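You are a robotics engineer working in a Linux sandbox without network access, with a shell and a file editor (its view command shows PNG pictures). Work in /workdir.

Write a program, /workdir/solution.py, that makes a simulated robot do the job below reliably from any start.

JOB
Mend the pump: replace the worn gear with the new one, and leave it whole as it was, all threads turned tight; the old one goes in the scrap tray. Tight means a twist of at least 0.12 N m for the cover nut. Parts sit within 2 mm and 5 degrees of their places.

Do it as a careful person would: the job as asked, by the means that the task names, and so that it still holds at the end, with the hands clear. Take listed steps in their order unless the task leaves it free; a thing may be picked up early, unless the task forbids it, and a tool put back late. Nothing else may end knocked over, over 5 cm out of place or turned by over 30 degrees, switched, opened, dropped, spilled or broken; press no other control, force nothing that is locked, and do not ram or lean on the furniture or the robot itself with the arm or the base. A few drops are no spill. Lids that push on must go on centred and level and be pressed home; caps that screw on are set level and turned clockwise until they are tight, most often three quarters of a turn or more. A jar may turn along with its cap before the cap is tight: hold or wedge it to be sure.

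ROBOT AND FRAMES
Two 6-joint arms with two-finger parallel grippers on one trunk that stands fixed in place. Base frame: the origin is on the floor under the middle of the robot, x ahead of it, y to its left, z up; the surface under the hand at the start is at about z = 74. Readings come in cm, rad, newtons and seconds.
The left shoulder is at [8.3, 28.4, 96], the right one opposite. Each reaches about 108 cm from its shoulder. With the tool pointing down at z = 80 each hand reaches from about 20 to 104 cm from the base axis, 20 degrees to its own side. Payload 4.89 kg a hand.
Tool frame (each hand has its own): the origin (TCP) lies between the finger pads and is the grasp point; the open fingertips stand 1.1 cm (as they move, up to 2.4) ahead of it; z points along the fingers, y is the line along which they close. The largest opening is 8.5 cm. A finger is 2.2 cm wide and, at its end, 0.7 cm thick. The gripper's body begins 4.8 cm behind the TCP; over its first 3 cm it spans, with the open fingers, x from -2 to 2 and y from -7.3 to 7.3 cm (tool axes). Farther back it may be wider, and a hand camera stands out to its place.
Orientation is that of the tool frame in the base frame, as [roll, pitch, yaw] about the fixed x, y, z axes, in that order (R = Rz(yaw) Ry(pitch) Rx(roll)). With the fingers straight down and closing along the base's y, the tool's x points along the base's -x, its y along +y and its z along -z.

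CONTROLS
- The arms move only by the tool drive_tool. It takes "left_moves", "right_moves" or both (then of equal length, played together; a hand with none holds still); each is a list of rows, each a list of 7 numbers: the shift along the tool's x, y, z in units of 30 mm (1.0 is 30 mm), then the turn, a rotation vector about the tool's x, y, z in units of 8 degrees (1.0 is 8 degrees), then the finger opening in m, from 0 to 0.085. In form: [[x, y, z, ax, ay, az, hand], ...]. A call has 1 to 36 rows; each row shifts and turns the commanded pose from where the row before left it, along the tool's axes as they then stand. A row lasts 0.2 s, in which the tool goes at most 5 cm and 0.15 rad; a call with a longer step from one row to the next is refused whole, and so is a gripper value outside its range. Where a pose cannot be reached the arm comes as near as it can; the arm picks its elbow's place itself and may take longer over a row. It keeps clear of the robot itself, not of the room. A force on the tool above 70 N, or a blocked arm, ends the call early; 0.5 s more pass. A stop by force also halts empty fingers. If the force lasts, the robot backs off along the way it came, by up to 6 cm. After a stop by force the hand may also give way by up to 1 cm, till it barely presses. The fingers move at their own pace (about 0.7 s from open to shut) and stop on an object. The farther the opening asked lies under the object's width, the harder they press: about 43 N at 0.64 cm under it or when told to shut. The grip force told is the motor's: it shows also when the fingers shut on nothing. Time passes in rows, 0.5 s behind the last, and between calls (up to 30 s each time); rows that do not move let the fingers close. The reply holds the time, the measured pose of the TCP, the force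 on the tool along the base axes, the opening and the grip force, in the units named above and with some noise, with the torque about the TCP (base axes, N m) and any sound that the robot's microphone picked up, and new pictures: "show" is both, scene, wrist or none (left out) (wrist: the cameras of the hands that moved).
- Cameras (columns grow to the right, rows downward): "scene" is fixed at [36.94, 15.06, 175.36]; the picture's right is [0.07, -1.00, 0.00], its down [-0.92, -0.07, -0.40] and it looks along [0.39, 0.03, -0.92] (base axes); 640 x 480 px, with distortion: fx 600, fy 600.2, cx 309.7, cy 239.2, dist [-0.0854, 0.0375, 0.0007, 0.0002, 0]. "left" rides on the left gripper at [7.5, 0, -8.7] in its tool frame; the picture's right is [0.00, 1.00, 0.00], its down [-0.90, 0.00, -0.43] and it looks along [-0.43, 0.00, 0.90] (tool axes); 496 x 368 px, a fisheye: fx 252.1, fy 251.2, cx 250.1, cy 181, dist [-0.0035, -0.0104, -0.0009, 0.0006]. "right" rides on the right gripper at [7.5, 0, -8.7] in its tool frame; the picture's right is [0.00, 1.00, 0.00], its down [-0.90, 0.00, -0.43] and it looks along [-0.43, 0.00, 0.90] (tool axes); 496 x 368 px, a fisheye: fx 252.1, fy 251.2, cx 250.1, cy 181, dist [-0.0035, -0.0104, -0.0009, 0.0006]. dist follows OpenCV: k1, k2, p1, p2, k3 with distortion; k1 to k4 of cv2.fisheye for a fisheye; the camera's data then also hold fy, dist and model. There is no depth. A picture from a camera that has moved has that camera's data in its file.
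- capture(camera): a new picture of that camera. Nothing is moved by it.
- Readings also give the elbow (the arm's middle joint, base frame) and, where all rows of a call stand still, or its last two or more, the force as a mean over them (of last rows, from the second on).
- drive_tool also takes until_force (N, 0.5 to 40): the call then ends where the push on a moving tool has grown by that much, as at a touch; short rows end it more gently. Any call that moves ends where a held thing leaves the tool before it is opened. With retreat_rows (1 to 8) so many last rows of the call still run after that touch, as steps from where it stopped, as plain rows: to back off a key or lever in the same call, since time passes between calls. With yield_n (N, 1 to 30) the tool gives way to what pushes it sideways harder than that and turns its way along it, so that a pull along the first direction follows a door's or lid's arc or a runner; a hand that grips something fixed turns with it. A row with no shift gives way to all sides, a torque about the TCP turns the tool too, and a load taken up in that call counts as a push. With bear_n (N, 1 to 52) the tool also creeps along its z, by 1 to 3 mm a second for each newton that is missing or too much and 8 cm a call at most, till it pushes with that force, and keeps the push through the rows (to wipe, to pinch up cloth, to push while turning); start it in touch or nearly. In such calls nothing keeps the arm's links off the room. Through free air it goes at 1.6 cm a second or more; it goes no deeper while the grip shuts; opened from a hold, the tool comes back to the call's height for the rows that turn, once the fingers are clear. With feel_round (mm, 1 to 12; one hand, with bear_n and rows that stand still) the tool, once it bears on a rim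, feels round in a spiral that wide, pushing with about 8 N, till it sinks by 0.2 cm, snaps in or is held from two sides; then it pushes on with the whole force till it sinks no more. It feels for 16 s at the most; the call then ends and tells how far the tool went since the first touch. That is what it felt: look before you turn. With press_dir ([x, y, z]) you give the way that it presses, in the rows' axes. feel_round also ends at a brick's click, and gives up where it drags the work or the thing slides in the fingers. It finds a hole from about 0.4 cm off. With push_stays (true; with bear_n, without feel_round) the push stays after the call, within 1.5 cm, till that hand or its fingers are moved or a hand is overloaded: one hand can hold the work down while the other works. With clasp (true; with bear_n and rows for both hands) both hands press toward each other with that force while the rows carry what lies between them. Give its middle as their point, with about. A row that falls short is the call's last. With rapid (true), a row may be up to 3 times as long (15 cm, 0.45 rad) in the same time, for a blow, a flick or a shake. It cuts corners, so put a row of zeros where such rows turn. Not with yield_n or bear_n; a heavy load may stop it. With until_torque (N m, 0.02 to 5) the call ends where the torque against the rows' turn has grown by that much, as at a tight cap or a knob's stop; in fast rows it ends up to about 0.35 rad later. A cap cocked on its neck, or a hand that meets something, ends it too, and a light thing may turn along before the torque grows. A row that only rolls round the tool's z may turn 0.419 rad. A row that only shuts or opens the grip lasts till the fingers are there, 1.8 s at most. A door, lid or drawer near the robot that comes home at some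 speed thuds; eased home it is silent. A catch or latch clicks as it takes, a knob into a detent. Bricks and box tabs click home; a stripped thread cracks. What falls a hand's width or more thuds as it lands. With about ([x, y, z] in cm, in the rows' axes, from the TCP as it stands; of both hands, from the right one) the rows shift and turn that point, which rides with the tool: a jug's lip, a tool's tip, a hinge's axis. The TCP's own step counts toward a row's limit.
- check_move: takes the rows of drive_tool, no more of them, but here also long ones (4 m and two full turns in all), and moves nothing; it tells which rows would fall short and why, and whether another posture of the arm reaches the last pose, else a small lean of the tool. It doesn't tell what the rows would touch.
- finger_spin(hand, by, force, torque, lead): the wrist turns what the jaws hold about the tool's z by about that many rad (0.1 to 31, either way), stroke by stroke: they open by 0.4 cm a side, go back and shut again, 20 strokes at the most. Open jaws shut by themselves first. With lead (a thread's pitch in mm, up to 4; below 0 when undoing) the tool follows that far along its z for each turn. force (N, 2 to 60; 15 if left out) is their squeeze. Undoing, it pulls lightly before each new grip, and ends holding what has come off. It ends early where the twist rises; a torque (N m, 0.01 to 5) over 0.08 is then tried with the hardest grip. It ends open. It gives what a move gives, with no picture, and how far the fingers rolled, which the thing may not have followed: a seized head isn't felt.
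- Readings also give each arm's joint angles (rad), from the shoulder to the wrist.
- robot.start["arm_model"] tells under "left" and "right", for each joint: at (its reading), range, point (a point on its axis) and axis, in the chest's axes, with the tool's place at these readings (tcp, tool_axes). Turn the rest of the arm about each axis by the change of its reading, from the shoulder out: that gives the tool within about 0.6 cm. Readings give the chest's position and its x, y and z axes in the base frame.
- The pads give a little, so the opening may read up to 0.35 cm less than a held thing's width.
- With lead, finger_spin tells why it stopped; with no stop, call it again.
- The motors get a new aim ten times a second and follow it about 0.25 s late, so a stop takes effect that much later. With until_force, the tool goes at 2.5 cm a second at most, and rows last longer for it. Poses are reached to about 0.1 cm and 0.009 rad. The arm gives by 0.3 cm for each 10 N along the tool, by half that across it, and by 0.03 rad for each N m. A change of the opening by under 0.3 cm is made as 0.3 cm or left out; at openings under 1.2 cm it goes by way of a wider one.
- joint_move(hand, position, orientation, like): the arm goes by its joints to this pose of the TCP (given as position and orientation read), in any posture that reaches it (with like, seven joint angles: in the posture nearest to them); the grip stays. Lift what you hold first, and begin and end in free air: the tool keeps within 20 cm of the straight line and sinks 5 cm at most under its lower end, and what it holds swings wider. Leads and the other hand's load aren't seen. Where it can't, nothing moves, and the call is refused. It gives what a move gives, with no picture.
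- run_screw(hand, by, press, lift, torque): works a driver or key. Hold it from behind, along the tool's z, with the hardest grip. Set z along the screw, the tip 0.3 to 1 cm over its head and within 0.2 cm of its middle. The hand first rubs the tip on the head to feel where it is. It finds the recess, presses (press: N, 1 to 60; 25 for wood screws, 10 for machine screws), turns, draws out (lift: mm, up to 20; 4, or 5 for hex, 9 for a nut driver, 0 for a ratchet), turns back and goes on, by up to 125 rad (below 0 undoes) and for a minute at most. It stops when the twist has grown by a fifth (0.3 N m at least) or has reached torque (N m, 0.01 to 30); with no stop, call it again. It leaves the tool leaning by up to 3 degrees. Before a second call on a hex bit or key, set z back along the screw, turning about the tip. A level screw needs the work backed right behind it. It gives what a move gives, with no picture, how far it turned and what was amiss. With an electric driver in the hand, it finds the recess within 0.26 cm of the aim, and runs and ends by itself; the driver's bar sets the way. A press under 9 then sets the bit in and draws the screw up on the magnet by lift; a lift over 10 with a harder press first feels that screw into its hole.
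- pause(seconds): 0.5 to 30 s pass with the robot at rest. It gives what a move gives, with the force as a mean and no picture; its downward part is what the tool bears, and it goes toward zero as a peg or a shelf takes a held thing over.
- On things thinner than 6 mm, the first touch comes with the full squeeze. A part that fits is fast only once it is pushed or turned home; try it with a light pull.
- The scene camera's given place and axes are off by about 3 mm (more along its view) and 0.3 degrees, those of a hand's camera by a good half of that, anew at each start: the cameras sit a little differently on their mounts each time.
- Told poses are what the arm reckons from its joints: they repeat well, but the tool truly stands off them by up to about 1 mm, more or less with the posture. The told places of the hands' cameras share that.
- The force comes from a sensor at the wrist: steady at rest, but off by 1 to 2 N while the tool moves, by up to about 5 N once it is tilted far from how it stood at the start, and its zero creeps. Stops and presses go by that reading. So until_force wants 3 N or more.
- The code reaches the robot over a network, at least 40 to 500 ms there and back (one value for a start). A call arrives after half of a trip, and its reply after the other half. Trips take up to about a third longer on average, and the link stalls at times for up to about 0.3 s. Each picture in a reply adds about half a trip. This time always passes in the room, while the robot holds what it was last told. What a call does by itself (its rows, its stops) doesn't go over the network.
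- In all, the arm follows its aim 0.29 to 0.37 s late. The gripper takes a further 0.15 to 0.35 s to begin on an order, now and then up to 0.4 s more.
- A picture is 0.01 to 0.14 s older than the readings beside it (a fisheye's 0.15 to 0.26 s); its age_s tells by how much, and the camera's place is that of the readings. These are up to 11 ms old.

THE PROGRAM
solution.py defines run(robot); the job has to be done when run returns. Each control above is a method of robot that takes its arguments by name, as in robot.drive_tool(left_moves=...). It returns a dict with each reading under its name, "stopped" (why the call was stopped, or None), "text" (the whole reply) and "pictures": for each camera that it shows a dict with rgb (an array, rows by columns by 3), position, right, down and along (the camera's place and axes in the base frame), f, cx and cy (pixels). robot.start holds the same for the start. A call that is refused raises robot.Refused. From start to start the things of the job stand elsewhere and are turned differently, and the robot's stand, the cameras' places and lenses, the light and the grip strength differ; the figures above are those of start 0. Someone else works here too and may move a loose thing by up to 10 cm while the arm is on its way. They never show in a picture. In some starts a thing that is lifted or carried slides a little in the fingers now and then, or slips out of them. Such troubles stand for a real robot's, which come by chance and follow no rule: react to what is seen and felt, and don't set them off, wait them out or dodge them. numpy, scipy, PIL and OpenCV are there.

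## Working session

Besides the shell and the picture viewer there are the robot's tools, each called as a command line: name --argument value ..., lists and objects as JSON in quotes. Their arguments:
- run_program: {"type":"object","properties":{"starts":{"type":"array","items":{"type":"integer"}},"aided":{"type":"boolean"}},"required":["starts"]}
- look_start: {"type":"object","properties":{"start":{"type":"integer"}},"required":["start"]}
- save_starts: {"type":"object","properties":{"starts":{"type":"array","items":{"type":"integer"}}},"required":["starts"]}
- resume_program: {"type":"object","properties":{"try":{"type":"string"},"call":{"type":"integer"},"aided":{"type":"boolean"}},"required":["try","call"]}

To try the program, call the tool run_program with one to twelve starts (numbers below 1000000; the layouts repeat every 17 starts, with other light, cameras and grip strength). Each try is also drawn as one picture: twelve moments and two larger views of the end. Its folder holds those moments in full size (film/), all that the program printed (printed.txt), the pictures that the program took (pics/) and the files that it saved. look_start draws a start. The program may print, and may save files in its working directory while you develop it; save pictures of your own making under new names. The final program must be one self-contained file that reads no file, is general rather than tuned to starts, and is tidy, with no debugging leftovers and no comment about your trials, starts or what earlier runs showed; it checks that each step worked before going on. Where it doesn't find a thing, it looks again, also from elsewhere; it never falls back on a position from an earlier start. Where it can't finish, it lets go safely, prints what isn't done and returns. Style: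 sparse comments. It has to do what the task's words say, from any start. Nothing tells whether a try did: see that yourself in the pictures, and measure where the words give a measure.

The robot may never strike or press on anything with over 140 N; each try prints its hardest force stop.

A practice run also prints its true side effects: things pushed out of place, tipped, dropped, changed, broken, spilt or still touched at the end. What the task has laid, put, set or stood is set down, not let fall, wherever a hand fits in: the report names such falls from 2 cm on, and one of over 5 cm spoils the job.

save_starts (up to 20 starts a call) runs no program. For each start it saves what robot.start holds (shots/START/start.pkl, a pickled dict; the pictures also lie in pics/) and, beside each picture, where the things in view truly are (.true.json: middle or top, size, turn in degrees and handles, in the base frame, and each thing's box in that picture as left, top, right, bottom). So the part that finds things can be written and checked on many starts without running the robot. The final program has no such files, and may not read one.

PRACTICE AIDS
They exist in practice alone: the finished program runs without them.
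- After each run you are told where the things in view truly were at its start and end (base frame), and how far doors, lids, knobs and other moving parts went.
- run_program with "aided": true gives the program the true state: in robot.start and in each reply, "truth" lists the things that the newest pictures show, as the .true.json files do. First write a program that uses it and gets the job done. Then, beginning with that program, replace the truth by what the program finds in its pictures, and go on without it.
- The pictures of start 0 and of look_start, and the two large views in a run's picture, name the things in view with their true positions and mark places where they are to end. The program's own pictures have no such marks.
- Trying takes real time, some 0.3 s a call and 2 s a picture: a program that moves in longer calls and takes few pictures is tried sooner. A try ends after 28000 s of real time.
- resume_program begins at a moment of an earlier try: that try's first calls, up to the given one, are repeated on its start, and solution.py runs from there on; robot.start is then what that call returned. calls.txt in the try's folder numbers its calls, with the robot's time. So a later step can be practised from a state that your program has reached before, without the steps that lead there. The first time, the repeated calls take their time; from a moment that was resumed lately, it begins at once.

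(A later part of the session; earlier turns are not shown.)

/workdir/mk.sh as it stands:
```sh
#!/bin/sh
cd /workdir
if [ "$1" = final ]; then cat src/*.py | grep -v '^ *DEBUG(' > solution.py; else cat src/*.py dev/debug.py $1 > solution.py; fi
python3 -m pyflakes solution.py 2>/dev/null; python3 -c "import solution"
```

```bash
cd /workdir && sed -n 1,380p src/30_job.py
```

```text
MOST_LEAN = 56 * DEG
MOUNT_DOUBT = [0.25, 0.25, 0.3, 0.005, 0.005, 0.005]
SEARCH = [np.zeros(3)] + [0.11 * heading(angle * DEG) for angle in (0, 180, 60, 240, 120, 300)]


class Job:
    def __init__(self, robot):
        self.robot = robot
        self.arms = [Arm(robot, "left"), Arm(robot, "right")]
        self.parked, self.arm, self.pump, self.tray = [], None, None, None
        self.held, self.survey, self.done = None, [], []
        self.table, self.patient = 74.0, False
        self.nuts = [Part("cover nut", NUTS, [x, 0, 1.5], coloured=brassy) for x in (STUD, -STUD)]
        self.cover = Part("cover", COVERS, [0, 0, 0])
        self.worn = Part("worn gear", GEARS, [-SHAFT, 0, -1.5], coloured=rusty)
        self.new = Part("new gear", GEARS, [-SHAFT, 0, -1.5], False, lambda tint: not rusty(tint))
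        self.parts = self.nuts + [self.cover, self.worn, self.new]
        self.steps = [("find the pump", self.find_pump), ("find the new gear", self.locate, self.new),
                      ("take off the first nut", self.take_off, self.nuts[0]),
                      ("take off the second nut", self.take_off, self.nuts[1]),
                      ("take off the cover", self.take_off, self.cover),
                      ("put the worn gear in the scrap tray", self.scrap),
                      ("fit the new gear", self.fit_gear), ("fit the cover", self.fit_cover),
                      ("tighten the first nut", self.tighten, self.nuts[0]),
                      ("tighten the second nut", self.tighten, self.nuts[1]),
                      ("see the worn gear stay in the scrap tray", self.scrap)]

    def mend(self):
        for name, step, *parts in self.steps:
            for _ in range(12):
                try:
                    DEBUG('STEP', name)
                    step(*parts)
                    break
                except (Trouble, self.robot.Refused) as trouble:
                    print(f"Could not {name} yet: {trouble}.")
                    self.let_go()
            else:
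                return
            self.done.append(name)

    # Hands

    @property
    def clear(self):
        """The level above everything that stands around the pump."""
        loose = [part for part in self.parts if part.pose and not part.fitted and not (self.held and part is self.held[0])]
        return self.table + HOUSING + DRIVE_TOP + 0.8 + 2.5 * any(self.near_pump(part.pose.place, 3) for part in loose)

    def park(self, arm):
        if arm not in self.parked:
            arm.travel(np.array([42, math.copysign(38, arm.base[1]), self.table + 34]), pointing_down(0), self.table + 26)
            self.parked.append(arm)

    def use(self, arm):
        for other in self.arms:
            if other is not arm:
                self.park(other)
        self.arm, self.parked = arm, [other for other in self.arms if other is not arm]
        return arm

    def hand_for(self, place, spare=1.0):
        """A hand that reaches place with ease, by choice one that has measured the pump; else the one that reaches best."""
        place = np.append(place[:2], self.table + 10)
        able = [arm for arm in self.arms if arm.slack(place) > spare]
        if able:
            return max(able, key=lambda arm: (bool(arm.pump), arm is self.arm, arm.slack(place)))
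        return max(self.arms, key=lambda arm: arm.slack(place))

    def hand_at_pump(self, part):
        """Takes a hand into use for the part's seat, with the pump measured by its own camera."""
        arm = self.use(self.hand_for((self.pump @ part.seat).place))
        if not arm.pump:
            self.measure_pump(arm, self.pump)
        return arm

    def let_go(self):
        """After a mishap: set down what is held, open the hand and raise it."""
        arm = self.arm
        try:
            if self.held:
                self.check_hold()
                self.rise()
                self.lay_aside(self.bare_table())
        except (Trouble, self.robot.Refused):
            pass
        try:
            if self.held:
                arm.touch(arm.place[2] - self.table, step=0.3)
                self.release()
            if arm:
                arm.grip(max(arm.opening, min(arm.width + 1.2, 8.5)))
                arm.move(np.append(arm.aim[:2], max(arm.aim[2], min(self.clear + 2.5, arm.ceiling(arm.aim, arm.aim_axes)))))
        except (Trouble, self.robot.Refused) as trouble:
            print(f"The {arm.name} hand is not clear: {trouble}.")

    # Looking

    def scene(self):
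        return View(self.robot.capture(camera="scene")["pictures"]["scene"])

    def overview(self, place):
        arm = self.use(self.hand_for(place, -8))
        return [arm.look_down(place, yaw, self.table + 29) for yaw in self.nearest_first((-90, 0, 90))]

    def close_up(self, place):
        arm = self.use(self.hand_for(place))
        if not arm.mount.any():
            _, arm.mount = fit(self.pump_views(arm, self.pump), self.solid, self.pump, [0.3, 0.3, 0, 0, 0, 0], MOUNT_DOUBT, (6, 4, 3, 2, 2))
            DEBUG('mount', arm.name, arm.mount.round(3), _.place, _.score)
        return [arm.look_down(place + 2.5 * heading(yaw), yaw, self.clear + 2) for yaw in self.nearest_first((-60, 60))]

    def nearest_first(self, degrees):
        return np.radians(degrees[::-1] if lean_and_yaw(self.arm.axes)[1] > 0 else degrees)

    def find_pump(self):
        stations = [np.array([x, y, self.table + HOUSING]) for x, y in ((60, 0), (60, 35), (60, -35))]
        views = [View(picture) for picture in self.robot.start["pictures"].values()]
        for station in [None] + stations:
            views = views if station is None else self.overview(station) + [self.scene()]
            for guess in sweep(views, CLOSED_PUMP, attitudes(range(0, 180, 4)), stations[0] + [15, 0, 0], 50, 0.3)[:2]:
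                DEBUG('pump guess', guess.place, guess.score)
                if guess.score < 0.15 or max(arm.slack(guess.place) for arm in self.arms) < 0:
                    continue
                ends = guess.at([[-STUD, 0, 4], [STUD, 0, 4]])
                arm = self.use(max(self.arms, key=lambda arm: min(arm.slack(end) for end in ends)))
                view = arm.look_down(guess.place, -90 * DEG, self.table + 30)
                turned = [Pose(guess.place, axes) for axes in attitudes(range(0, 180, 2))]
                pose = scan([view], CLOSED_PUMP, turned, 8, 0.2)[0]
                DEBUG('pump close', pose.place, pose.score)
                if pose.score > 0.35:
                    return self.measure_pump(arm, pose)
        raise Trouble("no pump in sight")

    def pump_views(self, arm, pump):
        return [arm.look_down(pump.place, yaw * DEG, self.table + height)
                for yaw, height in ((-90, 28), (-90, 15), (0, 15), (90, 15), (90, 28))]

    def measure_pump(self, arm, rough):
        """Fit the pump's pose and the error of this hand's camera to views from several sides."""
        views = self.pump_views(arm, rough)
        pose, _ = fit(views, self.solid, rough, [1, 1, 0.5, 0, 0, 0.1], MOUNT_DOUBT, (8, 6, 4, 3, 2))
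        if not self.pump:
            pose = scan(views, SHAFTS, [pose, pose @ Pose([0, 0, 0], turn(UP * math.pi))], 0, 0.08)[0]
        DEBUG('seen pump', pose.place, pose.score)
        pose.place[2] = self.feel_housing(arm, pose)
        pose, mount = fit(views, self.solid, pose, [1, 1, 0, 0, 0, 0.1], MOUNT_DOUBT, (6, 4, 3, 2, 2, 2))
        DEBUG('pump', arm.name, pose.place.round(2), round(pose.yaw / DEG, 2), pose.score, mount.round(3))
        if pose.score < 0.35:
            raise Trouble("the pump could not be measured")
        arm.pump, arm.mount = pose, mount
        if not self.pump:
            self.pump, self.table, self.survey = pose, pose.place[2] - HOUSING, [views[0], views[-1], self.scene()]
            for nut in self.nuts:
                seats = [pose @ Pose(nut.seat.place, axes) for axes in attitudes(range(-30, 30, 6))]
                seen, _ = fit(views[1:4], NUT, scan(views[1:4], NUT, seats, 0.2, 0.08)[0], [0.1, 0.1, 0.1, 0, 0, 0.1], reaches=(2, 2))
                nut.seat = Pose(nut.home.place, pose.axes.T @ seen.axes)
                DEBUG('nut seat', pose.within(seen.place).round(2), round(nut.seat.yaw / DEG, 1), seen.score)

    def feel_housing(self, arm, pump):
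        """The level of the housing's top, felt with a fingertip beside the nearer stud."""
        stud = max(pump.at([[-STUD, 0, 0], [STUD, 0, 0]]), key=arm.slack)
        top = 1.0 if self.cover.fitted else 0.0
        ahead = arm.ahead(stud)
        axes = pointing_down(ahead + wrap(pump.yaw + math.pi / 2 - ahead, math.pi))
        arm.travel(stud + UP * (top + fingertip(3) + 1.0), axes, self.clear + 2.5, 3.0)
        if not arm.touch(2.0, step=0.1):
            raise Trouble("the pump is not where it was seen")
        level = arm.place[2] - fingertip(3) - top
        arm.move(arm.aim + UP)
        return level

    @property
    def solid(self):
        return CLOSED_PUMP if self.cover.fitted else OPEN_PUMP

    def near_pump(self, place, margin=0.0):
        x, y, _ = np.abs(self.pump.within(place))
        return x < 8 + margin and y < 4 + margin

    def taken(self, place, part):
        """Whether something else that is known stands at this place."""
        x, y, z = self.pump.within(place)
        if z < 0 and min(math.hypot(x - SHAFT, y), math.hypot(abs(x) - 9, abs(y) - 4.7) + 1) < 1.5:
            return True
        for other in self.parts:
            pose = self.pump @ other.seat if other.fitted else other.pose
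            if other is not part and pose and not (other.fitted and (other is self.cover or place[2] > pose.place[2] + 1)):
                near = np.abs(pose.within(place)[:2]) < (8, 3) if other is self.cover else np.linalg.norm((pose.place - place)[:2]) < other.sort.radius
                if near.all() and not (other is self.cover and abs(place[2] - pose.place[2]) > 3.5):
                    return True
        return False

    def unlikeliness(self, part, pose, rough=False):
        """0 for a part resting on the table or the pump, a little on anything else, 1 where it cannot be."""
        corners, local = part.sort.shape.corners, self.pump.inverse() @ pose
        inside = self.solid.contains(local.at(0.85 * corners) + UP * 0.3).mean() > (0.2 if rough else 0.04)
        lowered = local.at(corners) - UP * (1.7 if rough else 0.7)
        afloat = lowered[:, 2].min() > -HOUSING and not self.solid.contains(lowered).any()
        return 1 if inside or self.taken(pose.place, part) or (afloat and self.near_pump(pose.place, 2)) else 0.1 * afloat

    def table_leads(self, part, views, station):
        centre = np.append(station[:2], self.table + part.sort.shape.resting(UP * 0, np.eye(3)).place[2])
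        if part is self.cover:
            found = sweep(views, COVER, attitudes(range(0, 180, 6)), centre, 30, 0.2)
        else:
            found = clumps(views, centre, 34, part.sort.radius)
        found = [pose for pose in found if not self.near_pump(pose.place, 1.5) and not self.taken(pose.place, part)
                 and max(arm.slack(pose.place) for arm in self.arms) > -10][:8]
        for pose in found:
            pose.score += part.guesses(views, pose.place, self.table, 0.14)[0].score
        DEBUG('leads', [(pose.place[:2].round(1), float(round(pose.score, 2))) for pose in sorted(found, key=best_first)[:4]])
        return [pose.place for pose in sorted(found, key=best_first)]

    def pump_leads(self, part):
        found = []
        for end in (-5, 5):
            views = self.close_up(self.pump.at([end, 0, 0]))
            for side, level in ((-4, PLATE), (4, PLATE), (0, HOUSING + self.cover.fitted)):
                guesses = part.guesses(views, self.pump.at([end, side, 0]), self.table + level, part.sort.radius ** 0.5 / 10, reach=5.5)
                found += [pose for pose in guesses if self.unlikeliness(part, pose) < 1 and part.shows_colour(views, pose)][:1]
        DEBUG('pump leads', [(pose.place.round(1), round(pose.score, 2)) for pose in sorted(found, key=best_first)[:4]])
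        return [pose.place for pose in sorted(found, key=best_first)]

    def leads(self, part):
        """Lists of places where a part may be: where it last was, then what further pictures suggest."""
        last = [part.pose.place] if part.pose else []
        yield last
        if self.survey:
            views, self.survey = self.survey, []
            yield self.table_leads(part, views, self.pump.place)
        by_pump = last and self.near_pump(last[0], 4)
        if by_pump:
            yield self.pump_leads(part)
        for count, station in enumerate(last + [self.pump.place + [x, y, 0] for x, y in ((0, 0), (-18, 0), (-8, -30), (-8, 30))]):
            station = np.array([min(station[0], self.pump.place[0]), station[1], 0])
            yield self.table_leads(part, self.overview(station), station)
            if count == 0 and not by_pump:
                yield self.pump_leads(part)

    def on_seat(self, part, views):
        """Whether the pictures show the part in its seat or standing proud of it; notes how it sits."""
        face, home = part.sort.face, (self.arm.pump or self.pump) @ part.home
        spins = attitudes(range(0, 36, 4) if part.sort is GEARS else [0])
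        guess = scan(views, face, [home @ Pose(UP * z, axes) for z in np.arange(0, 4, 0.3) for axes in spins], 0.25, 0.08)[0]
        pose, _ = fit(views, face, guess, [0.1, 0.1, 0.2, 0, 0, 0.1], reaches=(3, 2, 2))
        DEBUG('on seat', part.name, round(pose.score, 2), home.within(pose.place).round(2), round((home.inverse() @ pose).yaw / DEG, 1))
        part.fitted = pose.score > 0.45 and part.shows_colour(views, pose @ Pose(UP * 2))
        if part.fitted:
            part.seat = part.home @ Pose(UP * max(pose.place[2] - home.place[2], 0), home.axes.T @ pose.axes)
        return part.fitted

    def levels(self, place):
        """The heights on which something may rest near place, and whether it then lies askew."""
        flat, askew = [0, PLATE, 2.2], [0, 0.7, 1.4, 2.2] * int(self.patient or self.near_pump(place, 7))
        if self.tray is not None and self.depth_in_tray(place) > 0:
            flat.insert(0, TRAY_FLOOR)
        if self.near_pump(place, 1):
            flat += [HOUSING, HOUSING + 1, HOUSING + 2]
            askew += list(HOUSING + np.arange(-2.25, 2.3, 0.75))
        return [(self.table + z, False) for z in flat] + [(self.table + z, True) for z in askew]

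    def sightings(self, part):
        """Follows up the leads. Gives each pose in which the part seems to lie; ends if it is in its seat."""
        tried = []
        for places in self.leads(part):
            for place in [place for place in places if all(np.linalg.norm((place - old)[:2]) > 1.5 for old in tried)][:2]:
                tried.append(place)
                views = self.close_up(place)
                if part.sort.face and np.linalg.norm(self.pump.within(place)[:2] - part.home.place[:2]) < 4 and self.on_seat(part, views):
                    return
                pose = part.recognise(views, place, self.levels(place), partial(self.unlikeliness, part))
                if pose:
                    yield pose

    def locate(self, part):
        """Find a part. After grips that missed, a weak sighting counts only if no better one turns up."""
        found = []
        for pose in self.sightings(part):
            found.append(pose)
            if pose.score > part.sort.sure * (1 + 0.3 * part.misses):
                break
        else:
            part.misses = 0
        self.patient = not (found or part.fitted)
        if self.patient:
            raise Trouble(f"the {part.name} is not in sight")
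        if not part.fitted:
            pose = min(found, key=best_first)
            if part is self.cover and pose.axes[:, 0] @ part.pose.axes[:, 0] < 0:
                pose.axes = pose.axes @ turn(UP * math.pi)
            part.pose = pose

    def bare_table(self):
        """A fresh map of the table in front of the pump: grid points and the room at each."""
        arm, place = self.arm, self.pump.place - [16, 0, 0]
        if self.held:
            arm.travel(np.append(place[:2], self.table + 26), pointing_down(0), self.table + 26)
        view = arm.look() if self.held else arm.look_down(place, 0, self.table + 30)
        grid = level_grid(np.append(place[:2], self.table), 280, 0.25)
        return grid, bare_table(view, grid)

    # Picking up and setting down

    def grips(self, part, arm, plain=False):
        """Pairs of a tool pose and a grip that take the part where it lies, clear of the pump. Best first."""
        options = []
        for grip in part.sort.grips[:1] if plain else part.sort.grips:
            for local in grip.tools:
                if part.pose.axes[2] @ local.axes[:, 2] > -math.cos(MOST_LEAN) or (plain and local.score < 0):
                    continue
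                tool = part.pose @ local
                _, across, along = tool.axes.T
                points = tool.at(grip.snug)
                if (points[:, 2].min() < self.table or self.solid.contains(self.pump.within(points)).any()
                        or not arm.reaches(tool.place, tool.axes) or not arm.reaches(tool.place - 3 * along, tool.axes, 0.2)):
                    continue
                lean, yaw = lean_and_yaw(tool.axes)
                tight = self.solid.contains(self.pump.within(tool.at(grip.ample))).any()
                least_tilt = math.pi - local.tilt - MOST_LEAN
                tilt_after = next((tilt * DEG for tilt in part.sort.tilts if tilt * DEG > least_tilt), TURN)
                tool.score = (local.score - np.linalg.norm(lean) - 0.1 * abs(yaw) - 0.3 * tight - 0.3 * abs(across[2])
                              - 0.5 * max(-along[0], 0) - 0.6 * tilt_after - 0.03 * arm.across(tool))
                tool.score -= sum(math.exp(-4 * (2 - (old.axes[:, 1] @ across) ** 2 - (old.axes[:, 2] @ along) ** 2))
                                  for old in part.failed_grips if np.linalg.norm(old.place - tool.place) < 1.5)
                options.append((tool, grip))
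        return sorted(options, key=lambda option: -option[0].score)

    def pick(self, part, tool, grip):
        arm = self.arm
        above = tool.place - 3 * tool.axes[:, 2]
        part.failed_grips.append(tool)
        arm.travel(above, tool.axes, self.clear + 2.5, grip.opening)
        if not part.fitted:
            score = scan([arm.look()], part.sort.shape, [part.pose], 0.25, 0.08)[0].score
            DEBUG('before grip', round(score, 2), round(part.pose.score, 2))
            if score < 0.4 * part.pose.score:
                part.misses += 1
                raise Trouble(f"the {part.name} has moved")
        arm.move(tool.place, step=0.4, free=False, until_force=6)
        blocked = np.linalg.norm(arm.place - tool.place) > min(0.6, grip.beyond + 0.2)
        if not blocked:
            arm.grip(0)
        DEBUG('gripped', part.name, arm.width, (arm.place - tool.place).round(2), arm.force, 'lean', round(180 - tool.tilt / DEG), 'pitch', round(180 - (part.pose.inverse() @ tool).tilt / DEG))
        if abs(arm.width - grip.width) > 0.3:
            part.misses += 1
            arm.grip(grip.opening)
            arm.move(above)
            raise Trouble(f"something is in the way at the {part.name}" if blocked else f"the fingers missed the {part.name}")
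        part.failed_grips, part.misses = [], 0
        held = arm.tool.inverse() @ part.pose
        held.place[1] -= held.at([0, 0, grip.height])[1]
        self.held = part, held, arm.width
        if arm.move(arm.aim + UP * (4.2 if part.fitted else 1.5), step=0.4, free=False, until_force=15):
            self.check_hold()
            arm.move(tool.place, step=0.4, free=False, until_force=6)
            self.release()
            raise Trouble(f"the {part.name} is stuck")
        part.fitted = False
        self.check_hold()

    def check_hold(self):
        part, held, width = self.held
        part.pose = self.arm.tool @ held
        if self.arm.width < width - 0.5:
            DEBUG('SLIP', part.name, part.pose.place, self.pump.within(part.pose.place))
            self.held, part.fitted, part.fell = None, False, True
            raise Trouble(f"the {part.name} slipped out of the fingers")

    def hang(self, axes):
        """How far the held part reaches below the TCP with the tool turned so."""
        part, held, _ = self.held
        return -(Pose([0, 0, 0], axes) @ held).at(part.sort.shape.corners)[:, 2].min()

    def rise(self):
        arm = self.arm
        height = min(self.clear + self.hang(arm.axes), arm.ceiling(arm.aim, arm.aim_axes))
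        arm.move(np.append(arm.aim[:2], max(arm.aim[2], height)))
```

```bash
cd /workdir && sed -n 381,720p src/30_job.py
```

```text
    def carry(self, place, axes):
        try:
            self.arm.travel(place, axes, self.clear + max(self.hang(self.arm.axes), self.hang(axes)) + 0.3)
        finally:
            self.check_hold()

    def release(self):
        arm, (part, held, width) = self.arm, self.held
        part.pose, part.fell, self.held = arm.tool @ held, False, None
        arm.grip(min(width + 1.4, 8.5))
        arm.move(arm.aim - (3 if part.upright else 2 + part.sort.radius) * arm.aim_axes[:, 2], step=1.0)

    def set_down(self, tool):
        """Lower what is held from just above the tool pose until it stands, and let it go."""
        arm = self.arm
        met = arm.touch(arm.aim[2] - tool.place[2] + 0.8, step=0.15)
        DEBUG('set down', met, (arm.place - tool.place).round(2))
        self.check_hold()
        if not met:
            raise Trouble(f"there is nothing under the {self.held[0].name}")
        self.release()

    def placing(self, table, spots, yaws):
        """A tool pose that rests the held part on one of the spots, as near upright as the hand can turn it."""
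        arm, (part, held, width), (grid, room) = self.arm, self.held, table
        pose, hand = arm.tool @ held, hand_points(width, width + 1.4)
        hinge = np.cross(UP, pose.axes[:, 2] if pose.tilt < 165 * DEG else -arm.axes[:, 2])
        hinge /= max(np.linalg.norm(hinge), 1e-9)

        def least_room(points):
            cells = np.rint((points - grid[0, 0])[:, :2] / (grid[1, 0, 0] - grid[0, 0, 0])).astype(int)
            return room[tuple(np.clip(cells, 0, len(grid) - 1).T)].min()

        for tilt in part.sort.tilts:
            axes = turn(hinge * (tilt * DEG - pose.tilt)) @ pose.axes
            if (axes @ held.axes.T)[2, 2] > -math.cos(MOST_LEAN + 3 * DEG):
                continue
            for spot in spots:
                for yaw in yaws:
                    rest = part.sort.shape.resting(spot, turn(UP * yaw * DEG) @ axes)
                    tool = rest @ held.inverse()
                    points = tool.at(hand)
                    wrist = tool.place - arm.hand_length * tool.axes[:, 2]
                    if (min(34, spot[0] - 5) < wrist[0] < spot[0] + 5 and points[:, 2].min() > self.table - 0.5
                            and arm.reaches(tool.place, tool.axes, 1.0) and arm.reaches(tool.place + UP * 8, tool.axes)
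                            and least_room(points[points[:, 2] < self.table + 12]) > 0
                            and least_room(rest.at(part.sort.shape.corners)) > 1.5):
                        DEBUG('lay', part.name, tilt, spot, yaw, round(math.degrees(math.acos(-tool.axes[2, 2]))), round(points[:, 2].min() - self.table, 1))
                        return tool
        return None

    def tip_up(self, table, origin):
        """Turn the held part toward upright, low over the table where it lay. False if there is no room."""
        arm, (part, held, _), (grid, room) = self.arm, self.held, table
        spot = np.append(origin.place[:2], self.table)
        if part.upright or origin.place[2] > self.table + 3 or self.near_pump(spot, 8):
            return False
        tool = self.placing((grid, np.where(np.linalg.norm(grid - spot, axis=-1) < 6, 6, room)), [spot], [0])
        if not tool or (tool @ held).tilt > origin.tilt - 20 * DEG or abs(arm.roll(tool.place, tool.axes) - arm.roll(arm.place, arm.axes)) > 2:
            return False
        above = tool.place + UP * 1.2
        poses = arm.line(np.append(arm.aim[:2], max(arm.aim[2], above[2])))
        arm.follow(poses + arm.line(above, tool.axes, start=poses[-1]))
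        self.check_hold()
        self.set_down(tool)
        return True

    def lay_aside(self, table, taker=None):
        """Set the held part on bare table in front of the pump, within the taker's reach."""
        arm, part, (grid, room) = self.arm, self.held[0], table
        wanted = part.sort.room + 4 * (not part.upright)
        spots, rooms = grid[::6, ::6].reshape(-1, 3), room[::6, ::6].ravel()
        cost = np.linalg.norm(spots - arm.place, axis=1) - 2 * np.minimum(rooms, wanted + 2) - 5 * np.minimum(rooms, wanted)
        spots = [spots[k] for k in np.argsort(cost) if rooms[k] > 3.5 and spots[k, 0] < self.pump.place[0]
                 and all(a.slack(spots[k] + UP * 8) > 3 for a in (arm, taker or arm))]
        tool = self.placing(table, spots[:120], sorted(range(-180, 180, 15), key=abs))
        if not tool:
            raise Trouble(f"there is no room for the {part.name}")
        self.carry(tool.place + UP * 2.0, tool.axes)
        self.set_down(tool)

    def stand_up(self, part, taker):
        """Take the part with either hand, and set it down more upright and within the taker's reach."""
        choices = [(*options[0], helper) for helper in self.arms for options in [self.grips(part, helper)] if options]
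        if not choices:
            part.misses += 1
            raise Trouble(f"no hand can get at the {part.name}")
        tool, grip, helper = max(choices, key=lambda choice: choice[0].score + 0.2 * (choice[2] is self.arm))
        self.use(helper)
        table, origin = self.bare_table(), part.pose
        self.pick(part, tool, grip)
        if not self.tip_up(table, origin):
            self.lay_aside(table, taker)

    def fetch(self, part, arm, suits=lambda tool: True):
        """Get the part upright into this hand, standing it up or handing it over by the table if need be."""
        for _ in range(7):
            if not part.fitted:
                self.locate(part)
            if part.fitted:
                part.pose = (arm.pump or self.pump) @ part.seat
            if part.pose.tilt < 10 * DEG and len(part.failed_grips) < 3:
                for tool, grip in self.grips(part, arm, plain=True):
                    if suits(tool):
                        self.use(arm)
                        return self.pick(part, tool, grip)
            self.stand_up(part, arm)
        raise Trouble(f"the {part.name} does not stay upright")

    # Threads

    def nut_grip(self, nut, way):
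        """The tool pose on the nut's flats with the longest stroke ahead; way is 1 to tighten, -1 to undo."""
        arm, grip = self.arm, NUTS.grips[0]
        seat = arm.pump @ nut.seat
        rise = np.clip(PITCH * (nut.undone / TURN - 0.4 * way), 0, THREAD - 0.1)
        place = seat.place + UP * (rise + fingertip(grip.width) - grip.beyond)
        tools = [Pose(place, pointing_down(seat.yaw + nut.undone + closing * DEG)) for closing in range(30, 360, 60)]
        return min((tool for tool in tools if abs(arm.roll(place, tool.axes)) < 163 * DEG), key=lambda tool: way * arm.roll(place, tool.axes))

    def grip_nut(self, nut, way):
        arm, tool = self.arm, self.nut_grip(nut, way)
        if np.linalg.norm(arm.place - tool.place) > 1.5:
            arm.travel(tool.place + UP * 2.2, tool.axes, self.clear + 2.5, 2.7)
            arm.settle(tool.place, tool.axes)
        else:
            poses = arm.line(arm.aim, opening=2.7) + arm.line(tool.place, opening=2.7)
            arm.follow(poses + arm.rolling(arm.roll(arm.aim, tool.axes) - arm.roll(arm.aim, arm.aim_axes), 2.7, start=poses[-1]))
        arm.zero()
        arm.grip(0)
        if abs(arm.width - NUTS.grips[0].width) > 0.35:
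            raise Trouble("the fingers missed the nut")

    def turn_nut(self, nut, way, span=TURN, step=0.41, **options):
        """Turn the gripped nut by the span or as far as the wrist goes. Returns why it stopped, or None."""
        arm = self.arm
        before = arm.roll(arm.place, arm.axes)
        stopped = arm.follow(arm.rolling(way * min(span, 160 * DEG - way * before), step=step), free=False, **options)
        nut.undone -= arm.roll(arm.place, arm.axes) - before
        DEBUG('turn', round(nut.undone / DEG), arm.place.round(2), arm.force, round(arm.twist, 3), arm.width, 'STOP' * bool(stopped))
        return stopped

    def nut_holds(self):
        """A light pull tells whether the gripped nut is on its thread."""
        arm, place = self.arm, self.arm.aim
        arm.move(place + UP * 0.45, step=0.15, free=False)
        holds = arm.force[2] < -4
        DEBUG('pull', round(arm.place[2] - place[2], 2), arm.force)
        arm.move(place, step=0.3, free=False)
        return holds

    def unscrew(self, nut):
        arm = self.arm
        while True:
            self.grip_nut(nut, -1)
            if self.turn_nut(nut, -1):
                raise Trouble("the nut does not turn")
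            if nut.undone > THREAD_ANGLE + 0.3 * TURN and not self.nut_holds():
                break
            if nut.undone > 2 * THREAD_ANGLE:
                raise Trouble("the nut does not come off")
        loose = arm.pump @ nut.seat @ Pose(UP * THREAD, turn(UP * nut.undone))
        self.held, nut.fitted = (nut, arm.tool.inverse() @ loose, arm.width), False
        arm.move(arm.aim + UP, step=0.3, free=False, until_force=10)
        self.check_hold()

    def start_nut(self, nut):
        """Fetch a nut, set it on its stud and turn it until it has taken the thread."""
        arm = self.arm
        self.fetch(nut, arm)
        nut.undone = THREAD_ANGLE
        tool = self.nut_grip(nut, 1)
        place = tool.place - tool.axes @ (self.held[1].place * [1, 1, 0])
        self.carry(place + UP * 1.9, tool.axes)
        for shift in SEARCH:
            arm.settle(place + shift + UP * 1.1, tool.axes)
            arm.zero()
            met = arm.touch(1.4, step=0.1)
            DEBUG('nut on stud', met, (arm.place - place).round(2))
            self.check_hold()
            if met:
                arm.move(arm.aim - UP * 0.15, free=False)
                self.turn_nut(nut, 1)
                self.check_hold()
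                if self.nut_holds():
                    nut.fitted, self.held = True, None
                    return
            nut.undone = THREAD_ANGLE
            arm.move(place + UP * 1.9)
            arm.follow(arm.rolling(arm.roll(place, tool.axes) - arm.roll(place, arm.aim_axes)))
        raise Trouble("the nut does not take the thread")

    def tighten(self, nut):
        """Run the nut down until it drags, then creep on until the twist, read at rest, is well over tight."""
        arm = self.hand_at_pump(nut)
        if not nut.fitted:
            self.start_nut(nut)
        while nut.undone > -2 * TURN:
            self.grip_nut(nut, 1)
            if nut.undone > 200 * DEG and not self.turn_nut(nut, 1, nut.undone - 60 * DEG, until_torque=0.08):
                continue
            if not self.turn_nut(nut, 1, max(nut.undone - 40 * DEG, 1 * DEG), until_torque=0.08):
                self.turn_nut(nut, 1, step=0.06, until_torque=0.07)
            while arm.twist < 1.8 * TIGHT and arm.roll(arm.place, arm.axes) < 158 * DEG:
                self.turn_nut(nut, 1, (1 if arm.twist > TIGHT else 3) * DEG)
            if arm.twist >= 1.8 * TIGHT:
                break
        twist = arm.twist
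        arm.grip(2.7)
        arm.move(arm.aim + UP * 2.5)
        if twist < TIGHT or nut.undone > TURN:
            raise Trouble("the nut does not run down its thread")

    # The steps

    def take_off(self, part):
        """Get a part off the pump, whether it is in its seat or has fallen there, and lay it on the table."""
        if not part.fitted:
            self.locate(part)
        if part.fitted:
            arm = self.hand_at_pump(part)
            table = self.bare_table()
            if part.sort is NUTS:
                self.unscrew(part)
            else:
                self.fetch(part, arm)
            self.lay_aside(table)
        elif self.near_pump(part.pose.place, part.sort.radius + 2):
            self.stand_up(part, self.hand_for(self.pump.place))

    def find_tray(self):
        level = np.append(self.pump.place[:2], self.table + 3)
        stations = [self.pump.place + [-4, y, 0] for y in (-30, 30, 0)]
        if self.tray is None:
            views = [View(picture) for picture in self.robot.start["pictures"].values()]
            self.tray = next((tray for view in views for tray in [red_tray(view, level)] if tray is not None), None)
        for station in ([] if self.tray is None else [self.tray.mean(0)]) + stations:
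            view = self.use(self.hand_for(station, -12)).look_down(station, 0, self.table + 28)
            self.tray = red_tray(view, level)
            if self.tray is not None:
                DEBUG('tray', self.tray.mean(0))
                return
        raise Trouble("the scrap tray is not in sight")

    def depth_in_tray(self, place):
        return cv2.pointPolygonTest(self.tray, (float(place[0]), float(place[1])), True)

    def scrapped(self):
        """Whether the worn gear is seen in the scrap tray."""
        if not self.worn.fitted:
            self.locate(self.worn)
        self.find_tray()
        return not self.worn.fitted and self.depth_in_tray(self.worn.pose.place) > 1.5

    def scrap(self):
        worn = self.worn
        if self.scrapped() and not (worn.fell and len(worn.failed_grips) < 4):
            return
        middle = np.append(self.tray.mean(0), self.table + TRAY_FLOOR)
        spots = sorted((spot for spot in level_grid(middle, 13, 0.6).reshape(-1, 3) if self.depth_in_tray(spot) > 4.5),
                       key=lambda spot: np.linalg.norm(spot - middle))
        source = (self.pump @ worn.seat if worn.fitted else worn.pose).place
        arms = sorted(self.arms, key=lambda arm: (arm.slack(source + UP * 4) < 1, not arm.pump))
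        options = [(arm, spot) for arm in arms for spot in spots if arm.slack(spot + UP * 14) > 0.5]
        if not options:
            raise Trouble("the scrap tray is out of reach")
        arm, spot = options[0]
        self.fetch(worn, arm)
        tool = Pose(spot + UP * GEAR.resting(UP * 0, np.eye(3)).place[2] - pointing_down(0) @ self.held[1].place, pointing_down(0))
        self.carry(tool.place + UP * 4, tool.axes)
        red, shown = redness(arm.look(), level_grid(spot, 40, 0.25))
        DEBUG('red', red.sum() / max(shown.sum(), 1))
        if red.sum() < 0.45 * shown.sum():
            raise Trouble("the scrap tray has moved")
        self.set_down(tool)
        if not self.scrapped():
            raise Trouble("the worn gear is not in the scrap tray")

    def insert(self, part, seats, entry, tolerance, twist):
        """Fetch a part and lower it from the entry height into one of its like seats."""
        arm = self.arm

        def homes(held):
            tools = [seat @ held.inverse() for seat in seats]
            tools = [tool for tool in tools if arm.reaches(tool.place, tool.axes) and abs(tool.axes[:, 1] @ self.pump.axes[:, 0]) < 0.35]
            return sorted(tools, key=lambda tool: abs(arm.roll(tool.place, tool.axes)))

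        self.fetch(part, arm, lambda tool: homes(tool.inverse() @ part.pose))
        tool = homes(self.held[1])[0]
        self.carry(tool.place + UP * (entry + 0.7), tool.axes)
        for shift, twist in [(shift, 0) for shift in SEARCH] + [(shift, way * twist) for shift in SEARCH[:3] for way in (1, -1)]:
            arm.settle(tool.place + shift + UP * entry, turn(UP * twist * DEG) @ tool.axes)
            DEBUG('entry', (arm.place - tool.place).round(2), (turn_between(tool.axes, arm.axes) / DEG).round(2))
            met = arm.touch(entry + 0.6, force=5, step=0.15)
            DEBUG('insert', part.name, met, (arm.place - tool.place).round(2), arm.force)
            if 0.3 < arm.place[2] - tool.place[2] < tolerance:
                arm.touch(tolerance, force=12, step=0.1)
                DEBUG('pushed', (arm.place - tool.place).round(2), arm.force)
            self.check_hold()
            if arm.place[2] - tool.place[2] < tolerance:
                self.release()
                if not self.on_seat(part, self.close_up(part.pose.place)) or part.seat.place[2] - part.home.place[2] > 0.3:
                    raise Trouble(f"the {part.name} does not sit home")
                return
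        raise Trouble(f"the {part.name} does not go in")

    def fit_gear(self):
        if self.new.fitted or self.near_pump(self.new.pose.place, 2):
            self.take_off(self.new)
        arm = self.hand_at_pump(self.new)
        drive = arm.pump @ Pose([SHAFT, 0, -1.5])
        views = self.close_up(drive.place)
        guess = scan(views, GEAR_FACE, [drive @ Pose([0, 0, 0], axes) for axes in attitudes(range(0, 36, 3))], 0.1, 0.08)[0]
        drive, _ = fit(views, GEAR_FACE, guess, [0.05, 0.05, 0, 0, 0, 0.1], reaches=(2, 2))
        DEBUG('drive', round(wrap(drive.yaw - arm.pump.yaw, 36 * DEG) / DEG, 1), drive.score, arm.pump.within(drive.place))
        # A gap of the new gear has to meet a tooth of the drive gear.
        spin = 18 * DEG - (drive.yaw - arm.pump.yaw)
        seats = [arm.pump @ Pose(self.new.home.place, turn(UP * spin) @ axes) for axes in attitudes(range(0, 360, 36))]
        self.insert(self.new, seats, 4.2, 1.8, 6)

    def fit_cover(self):
        arm = self.hand_at_pump(self.cover)
        self.insert(self.cover, [arm.pump @ self.cover.home], 4.8, 1.0, 1.5)


def run(robot):
    job = Job(robot)
    job.mend()
    try:
        if job.arm:
            job.park(job.arm)
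    except (Trouble, robot.Refused) as trouble:
        print(f"Could not draw back: {trouble}.")
    missing = [step[0] for step in job.steps if step[0] not in job.done]
    print("Not done: " + "; ".join(missing) + "." if missing else "The pump is mended.")
```

```bash
cd /workdir && cat dev/debug.py dev/stress.py dev/resume.py dev/log.sh dev/lib.py dev/t_a.py dev/t_b.py dev/ed.py; ls runs
```

```text
import pickle as _pk, traceback as _tb
_S = {'t': 0, 'n': 0, 'f': None}
def DEBUG(*a):
    if _S['f'] is None: _S['f'] = open('debug.txt', 'w')
    print(f"{_S['t']:6.1f}", *a, file=_S['f'], flush=True)
_print = print
def print(*a, **k):
    _print(*a, **k)
    if not k: DEBUG('PRINT', *a)
_read = Arm.read
def _r(self, reply):
    _S['t'] = reply.get('time', 0); _read(self, reply)
    if reply.get('stopped') and 'force on the tool changed' not in reply['stopped']: DEBUG('STOP', reply['stopped'])
Arm.read = _r
_look = Arm.look
def _l(self):
    r = self.robot.capture(camera=self.name); r['tool'] = (self.place.copy(), self.axes.copy(), self.width); r['mount'] = self.mount
    _pk.dump(r, open(f"snap_{_S['n']:03d}_{self.name}_t{_S['t']:.0f}.pkl", 'wb')); _S['n'] += 1
    return View(r['pictures'][self.name], self.mount, self.tool, self.width)
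Arm.look = _l
_run = run
def run(robot):
    np.set_printoptions(precision=2, suppress=True, linewidth=200)
    try: _run(robot)
    except Exception: DEBUG(_tb.format_exc()); raise
_mend = Job.mend
def _state(job):
    ps = lambda p: p and (p.place.tolist(), p.axes.tolist(), p.score)
    return dict(pump=ps(job.pump), table=job.table, tray=None if job.tray is None else job.tray.tolist(), done=list(job.done),
                arm=job.arm and job.arm.name, parked=[a.name for a in job.parked], arms=[(ps(a.pump), a.mount.tolist(), a.opening) for a in job.arms],
                parts=[(ps(p.pose), ps(p.seat), p.fitted, p.undone, p.fell) for p in job.parts])
def _m(self):
    _S['job'] = self; _mend(self)
Job.mend = _m
_D = DEBUG
def DEBUG(*a):
    if a[0] == 'STEP':
        print(_S['t'], repr(_state(_S['job'])), file=open('states.txt', 'a'))
        if _S['t'] > 1900: raise SystemExit
    _D(*a)


import random as _rd
_J = {'job': None, 'left': {}, 'rd': None}
_init = Job.__init__
def _i(self, robot):
    _init(self, robot); _J['job'] = self; _J['rd'] = _rd.Random(SEED + int(np.asarray(robot.start['pictures']['scene']['rgb']).sum()) % 100000)
Job.__init__ = _i
_follow = Arm.follow
def _f(self, poses, free=True, **o):
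    job, rd = _J['job'], _J['rd']
    if job and job.held and job.arm is self and 'until_force' not in o and len(poses) > 4 and free:
        part, held, width = job.held
        key = (part.name, len(job.done))
        near = [k for k, p in enumerate(poses) if job.near_pump(p[0], 2.5) or (part is job.worn and job.tray is not None and job.depth_in_tray(p[0]) > -3 and rd.random() < .15)]
        if near and _J['left'].setdefault(key, DROPS.get(part.name, 0)) > 0:
            _J['left'][key] -= 1
            track = [(self.aim,)] + list(poses)
            moving = [k for k in near if np.linalg.norm((track[k + 1][0] - track[k][0])[:2]) > 0.5] or near
            k = rd.choice(moving if rd.random() < .8 else near); share = rd.random()
            last = (track[k][0] + (poses[k][0] - track[k][0]) * share, poses[k][1], poses[k][2])
            _follow(self, poses[:k] + [last])
            if self.width > width - 0.5:
                self.grip(min(width + 2.5, 8.5)); self.move(self.aim + UP * 0.01); self.width = 0
                tr = self.robot.capture(camera='scene').get('truth') or []
                tr += self.robot.capture(camera=self.name).get('truth') or []
                DEBUG('DROP', part.name, job.pump.within((self.tool @ held).place).round(1), '->', sorted({(tuple(job.pump.within(np.array(t['centre'])).round(1).tolist()), t.get('tilt')) for t in tr if part.name in t['name'] and 'centre' in t}, key=str))
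            return 'dropped'
    return _follow(self, poses, free, **o)
Arm.follow = _f
"""resume.py RUN TIME [edit]: builds dev/x.py that restores the job's state saved at that time, and prints the call number."""
import sys, pickle, glob, re, numpy as np
run, t = sys.argv[1], float(sys.argv[2])
st = pickle.load(open(f"/workdir/shots/{int(run.split('start')[1]) % 17}/start.pkl", 'rb'))
line = min(open(f'/workdir/runs/{run}/states.txt'), key=lambda l: abs(float(l.split()[0]) - t))
t = float(line.split()[0])
calls = [l.split() for l in open(f'/workdir/runs/{run}/calls.txt')]
print('call', max(int(c[0]) for c in calls if float(c[1]) <= t + 0.06 and c[3] != 'capture'), 't', t)
state = re.sub(r'np\.(float64|float32)\(([^)]*)\)', r'\2', line.split(' ', 1)[1]).replace('np.True_', 'True').replace('np.False_', 'False')
open('/workdir/dev/x.py', 'w').write(f'''
_i0 = Job.__init__
def _i1(self, robot):
    robot.start.setdefault('arm_model', {st['arm_model']!r}); robot.start.setdefault('chest position', {list(st['chest position'])!r}); robot.start.setdefault('pictures', {{}})
    _i0(self, robot); s = {state}
    P = lambda p: p and Pose(p[0], np.array(p[1]), p[2])
    self.pump, self.table, self.done = P(s['pump']), s['table'], s['done']
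    self.tray = s['tray'] and np.array(s['tray'], np.float32)
    for a, (p, m, o) in zip(self.arms, s['arms']):
        a.pump, a.mount, a.opening = P(p), np.array(m), o
        if a.name == s['arm']: self.arm = a
        if a.name in s['parked']: self.parked.append(a)
    for part, (p, seat, fitted, undone, fell) in zip(self.parts, s['parts']):
        part.pose, part.seat, part.fitted, part.undone, part.fell = P(p), P(seat), fitted, undone, fell
    self.steps = [x for x in self.steps if x[0] not in self.done][:{sys.argv[3] if len(sys.argv) > 3 else 99}]
Job.__init__ = _i1
''')
#!/bin/sh
# log.sh run [from [to]]
grep -v " turn \| pull \| entry \|before grip\|nut seat\|pump guess\|pump close\|seen pump\| STOP " runs/$1/debug.txt | sed 's/array//g; s/np.float64//g; s/  */ /g; s/PRINT Could not [^:]*:/!!/; s/recognise/rec/' | awk -v a=${2:-0} -v b=${3:-1e9} '$1>=a && $1<=b' | cut -c1-150
import sys, glob
sys.path.insert(0,'/workdir/dev')
from data import *
from mont import mont
import time
exec(''.join(open(f).read() for f in sorted(glob.glob('/workdir/src/*.py'))))
np.set_printoptions(precision=2,suppress=True,linewidth=160)
def rgb(view): return np.clip(np.exp(view.image)-25,0,255).astype(np.uint8)[...,::-1].copy()
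def show(img,gain=1): return np.clip((np.exp(img)-25)*gain,0,255).astype(np.uint8)[...,::-1].copy()
def overlay(view,shape,pose,scale=3,half=None):
    pts,_=shape.edges(pose.within(view.camera.place)); px=view.pixel(pose.at(pts))
    im=cv2.resize(rgb(view),None,fx=scale,fy=scale,interpolation=cv2.INTER_CUBIC)
    for p in (px+.5)*scale-.5: cv2.circle(im,(int(round(p[0])),int(round(p[1]))),1,(0,255,0),-1)
    if half:
        c=((view.pixel(pose.place)+.5)*scale).astype(int); h=int(half*scale)
        im=cv2.getRectSubPix(im,(2*h,2*h),(float(c[0]),float(c[1])))
    return im
def V(k,i,m=np.zeros(6),run=None):
    p,r=snap(k,i,run); t=r.get('tool')
    return View(p,m,Pose(t[0],t[1]) if t else None,t[2] if t else None)
DEBUG=lambda *a: None
def S(run,i):
    r=pickle.load(open(glob.glob(f'/workdir/runs/{run}/snap_{i:03d}_*.pkl')[0],'rb'))
    p=list(r['pictures'].values())[0]; t=r.get('tool')
    v=View(p,r.get('mount',np.zeros(6)),Pose(t[0],t[1]) if t else None,t[2] if t else None); v.truth=r.get('truth'); return v
def crop(v,place,half=40,scale=4):
    c=v.pixel(np.array(place,float)); return cv2.resize(cv2.getRectSubPix(rgb(v),(2*half,2*half),(float(c[0]),float(c[1]))),None,fx=scale,fy=scale,interpolation=cv2.INTER_CUBIC)
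def grid(ims,cols,path):
    h=max(i.shape[0] for i in ims); w=max(i.shape[1] for i in ims); rows=(len(ims)+cols-1)//cols
    out=np.zeros((rows*h,cols*w,3),np.uint8)
    for k,i in enumerate(ims): out[k//cols*h:k//cols*h+i.shape[0],k%cols*w:k%cols*w+i.shape[1]]=i
    cv2.imwrite(path,out)
import json
def SC(run,n):
    f=sorted(glob.glob(f'/workdir/runs/{run}/pics/*_scene.png'))[n]
    j=json.load(open(f[:-3]+'json')) if glob.glob(f[:-3]+'json') else json.load(open(f'/workdir/runs/{run}/pics/000_scene.json'))
    j['rgb']=cv2.imread(f)[...,::-1]; return View(j)
def PV(run,n,mount=np.zeros(6),width=8.5):
    f=glob.glob(f'/workdir/runs/{run}/pics/{n:03d}_*.png')[0]
    j=json.load(open(f[:-3]+'json')); j['rgb']=cv2.imread(f)[...,::-1]
    v=View(j,mount)
    cam=Pose([7.5,0,-8.7],np.array([[0,1,0],[-.9026,0,-.4305],[-.4305,0,.9026]]).T)
    v.tool,v.width=v.told@cam.inverse(),width
    return v
def PN(run): return [int(f.split('/')[-1][:3]) for f in sorted(glob.glob(f'/workdir/runs/{run}/pics/*.png')) if 'scene' not in f and '/000' not in f]
exec(open('/workdir/dev/lib.py').read())
def mkjob(pump,cover):
    j=Job.__new__(Job); j.table=pump.place[2]-6.2; j.pump=pump; j.held=None; j.tray=None; j.patient=False
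    j.nuts=[Part("cover nut", NUTS, [x, 0, 1.5], False,coloured=brassy) for x in (STUD, -STUD)]
    j.cover=Part("cover", COVERS, [0,0,0],cover); j.worn=Part("worn gear", GEARS, [-SHAFT, 0, -1.5],False,coloured=rusty)
    j.new=Part("new gear", GEARS, [-SHAFT, 0, -1.5], False, lambda tint: not rusty(tint)); j.parts=j.nuts+[j.cover,j.worn,j.new]
    class A: pump=None
    j.arm=A(); return j
if __name__=='__main__':
    import re
    DEBUG=lambda *a: print(*a)
    run='019_start8'; pump=Pose([63.45,24.95,80.2],turn(UP*90.14*DEG))
    names=sorted(glob.glob(f'/workdir/runs/{run}/snap_*'))
    T=[int(re.search(r'_t(\d+)',n).group(1)) for n in names]
    def pair(t):
        i=max(k for k,x in enumerate(T) if x<=t+0.6); return [S(run,i-1),S(run,i)]
    def rec(j,part,t,place):
        views=pair(t); place=np.array(place,float); t0=time.time()
        if part.sort.face: j.on_seat(part,views)
        part.recognise(views,place,j.levels(place),partial(j.unlikeliness,part))
        print('    t',t,round(time.time()-t0,1),[(x['centre'],x['tilt']) for x in views[1].truth if part.name==x['name']])
    j=mkjob(pump,True)
    for t in (123.2,147.1,332.3,355.1): rec(j,j.nuts[0],t,[61,31.7,75] if t<300 else [60.5,18.5,75])
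    j=mkjob(pump,False)
    rec(j,j.worn,475.3,[63.4,22.3,80]); rec(j,j.new,588.1,[62.5,22.3,80]); rec(j,j.new,630.5,[63.3,23,80]); rec(j,j.new,661.1,[61.3,21.4,80])
    rec(j,j.cover,803.8,[42,44,74]); rec(j,j.cover,841.9,[63.2,24.7,80]);  rec(j,j.cover,867,[63.2,24.7,80]); rec(j,j.cover,823.7,[59.6,28.4,80])
exec(open('/workdir/dev/t_a.py').read().split("if __name__")[0])
import re
def pair(run,t):
    names=sorted(glob.glob(f'/workdir/runs/{run}/snap_*'))
    T=[int(re.search(r'_t(\d+)',n).group(1)) for n in names]
    i=max(k for k,x in enumerate(T) if x<=t+0.6); return [S(run,i-1),S(run,i)]
if __name__=='__main__':
  ims=[]
  vs=pair('020_start13',447.7); ims+=[overlay(v,GEAR,Pose([73.11,-19.19,76.7],turn(UP*DEG)),4,55) for v in vs]
  vs=pair('020_start8',461.7); ims+=[crop(v,[63.34,-8.84,77.5],55,4) for v in vs]
  vs=pair('020_start8',645); ims+=[crop(v,[54,20,76],110,2) for v in vs]
  vs=pair('020_start13',380.3); ims+=[crop(v,[68,5,79],110,2) for v in vs]
  grid(ims,4,'/workdir/v/a.png')
def sub(path, old, new, count=1):
    s=open(path).read()
    assert s.count(old)>=1, old
    open(path,'w').write(s.replace(old,new,count))
def between(path, a, b, new):
    s=open(path).read(); i=s.index(a); j=s.index(b,i) if b else len(s)
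    open(path,'w').write(s[:i]+new+s[j:])
H,VI,SH,AR,JO=['/workdir/src/'+n for n in ('00_head.py','10_vision.py','12_shapes.py','20_arm.py','30_job.py')]
002_start0
003_start0
004_start0
005_start0
006_start0
007_start0
008_start0
009_start0
010_start0
011_start0
012_start0
013_start1
013_start4
014_start0
014_start10
014_start11
014_start12
014_start13
014_start2
014_start3
014_start5
014_start6
014_start7
014_start8
014_start9
015_start14
015_start15
015_start16
016_start0
016_start3
017_start4
017_start5
018_start1
018_start11
018_start15
018_start16
018_start2
018_start6
018_start7
018_start9
019_start13
019_start8
020_start13
020_start8
021_start8
022_start27
022_start29
022_start31
022_start47
023_start27
023_start29
024_start13
024_start3
024_start4
024_start7
```

```bash
cd /workdir && ./mk.sh final && cp -r src src_v3 && dev/log.sh 024_start13 150 420 | head -70; echo; dev/log.sh 024_start3 200 330 | head -40
```

```text
 153.9 gripped cover nut 1.68 [ 0.05 -0.01 0.06] [ 0.1 -1. 0.5] lean 0 pitch 0
 155.7 lay cover nut 0 [58.53 13.49 74.08] -45 0 0.2
 163.7 set down True [-0. -0.02 -0.07]
 166.8 STEP take off the second nut
 255.7 lay cover nut 0 [58.53 -9.01 74.08] -120 0 0.1
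 260.1 DROP cover nut [-7.9 2.9 5.6] -> [((-7.3, 4.3, -4.2), 90), ((8.4, 15.1, -5.8), 0)]
 260.1 SLIP cover nut [70.55 -2.9 85.91] [-7.91 2.93 5.64]
 260.1 !! the cover nut slipped out of the fingers.
 263.2 STEP take off the second nut
 268.3 rec cover nut [(0.38, ([69.26, -2.28, 76.16]), 90, 136.5)]
 289.1 gripped cover nut 0.0 [-0.02 -0.05 1.18] [-0.8 0.5 14.3] lean 15 pitch 90
 292.7 !! the fingers missed the cover nut.
 295.9 STEP take off the second nut
 306.8 rec cover nut [(0.34, ([69.72, -1.94, 76.09]), 90, 133.3)]
 318.4 pump leads [(([75.3, 7.3, 82.1]), 0.47), (([69.7, -1.9, 76.1]), 0.36)]
 323.2 rec cover nut [(0.44, ([74.83, 9.77, 81.68]), 74, 27.9)]
 323.2 !! no hand can get at the cover nut.
 328.0 STEP take off the second nut
 332.1 rec cover nut [(0.44, ([74.84, 9.5 , 82.17]), 75, 30.7)]
 343.8 pump leads [(([75.3, 7.3, 82.1]), 0.46), (([69.7, -1.9, 76.1]), 0.38)]
 348.3 rec cover nut [(0.45, ([74.88, 9.76, 81.53]), 74, 85.8)]
 355.3 rec cover nut [(0.35, ([69.61, -1.56, 76.6 ]), 73, 97.6)]
 365.9 leads [(([ 77.4, -15.3]), 0.82), (([ 69.9, -15.3]), 0.78), (([78.9, -5. ]), 0.67), (([66.4, 41.9]), 0.66)]
 385.8 mount right [ 0.05 0.18 -0.23 -0.01 0. 0. ] [73.46 5.02 80.28] 0.8002206683158875
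 391.7 rec cover nut [(0.43, ([ 76.91, -14.07, 76.81]), 0, -1.8)]
 404.2 rec cover nut [((0.39), ([ 70.1 , -13.89, 74.6 ]), 0, 3.3)]
 413.1 leads [(([ 69.9, -14.9]), 0.83), (([ 77.4, -15.1]), 0.82), (([82.1, 21.7]), 0.69), (([68. , 14.8]), 0.66)]

 244.8 lay cover nut 0 [43.55 6.02 74.06] -135 0 0.1
 249.0 DROP cover nut [-7.1 1.7 5.6] -> [((-5.1, 2.9, -4.6), 0), ((12.9, 16.5, -5.8), 0)]
 249.0 SLIP cover nut [56.86 12.88 85.86] [-7.14 1.67 5.61]
 249.0 !! the cover nut slipped out of the fingers.
 252.0 STEP take off the second nut
 257.1 rec cover nut [(0.59, ([55.61, 14.88, 75.82]), 0, 18.6)]
 268.1 gripped cover nut 2.84 [-0.09 -0.04 1.16] [-0.2 0.9 1.3] lean 5 pitch 5
 270.2 !! something is in the way at the cover nut.
 273.2 STEP take off the second nut
 278.1 rec cover nut [(0.55, ([55.6 , 14.88, 75.83]), 0, 18.2)]
 288.6 gripped cover nut 2.8 [-0.09 -0.05 1.12] [-0.3 -0.4 0.4] lean 10 pitch 10
 290.8 !! something is in the way at the cover nut.
 293.7 STEP take off the second nut
 298.4 rec cover nut [(0.55, ([55.59, 14.87, 75.83]), 0, 17.3)]
 308.7 gripped cover nut 2.76 [-0.15 -0.04 1.16] [0. 0. 0.5] lean 5 pitch 5
 311.0 !! something is in the way at the cover nut.
 313.9 STEP take off the second nut
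 318.8 rec cover nut [(0.53, ([55.6 , 14.9 , 75.81]), 0, 21.1)]
 328.0 pump leads [(([55.5, 14.9, 75.8]), 0.72)]
```

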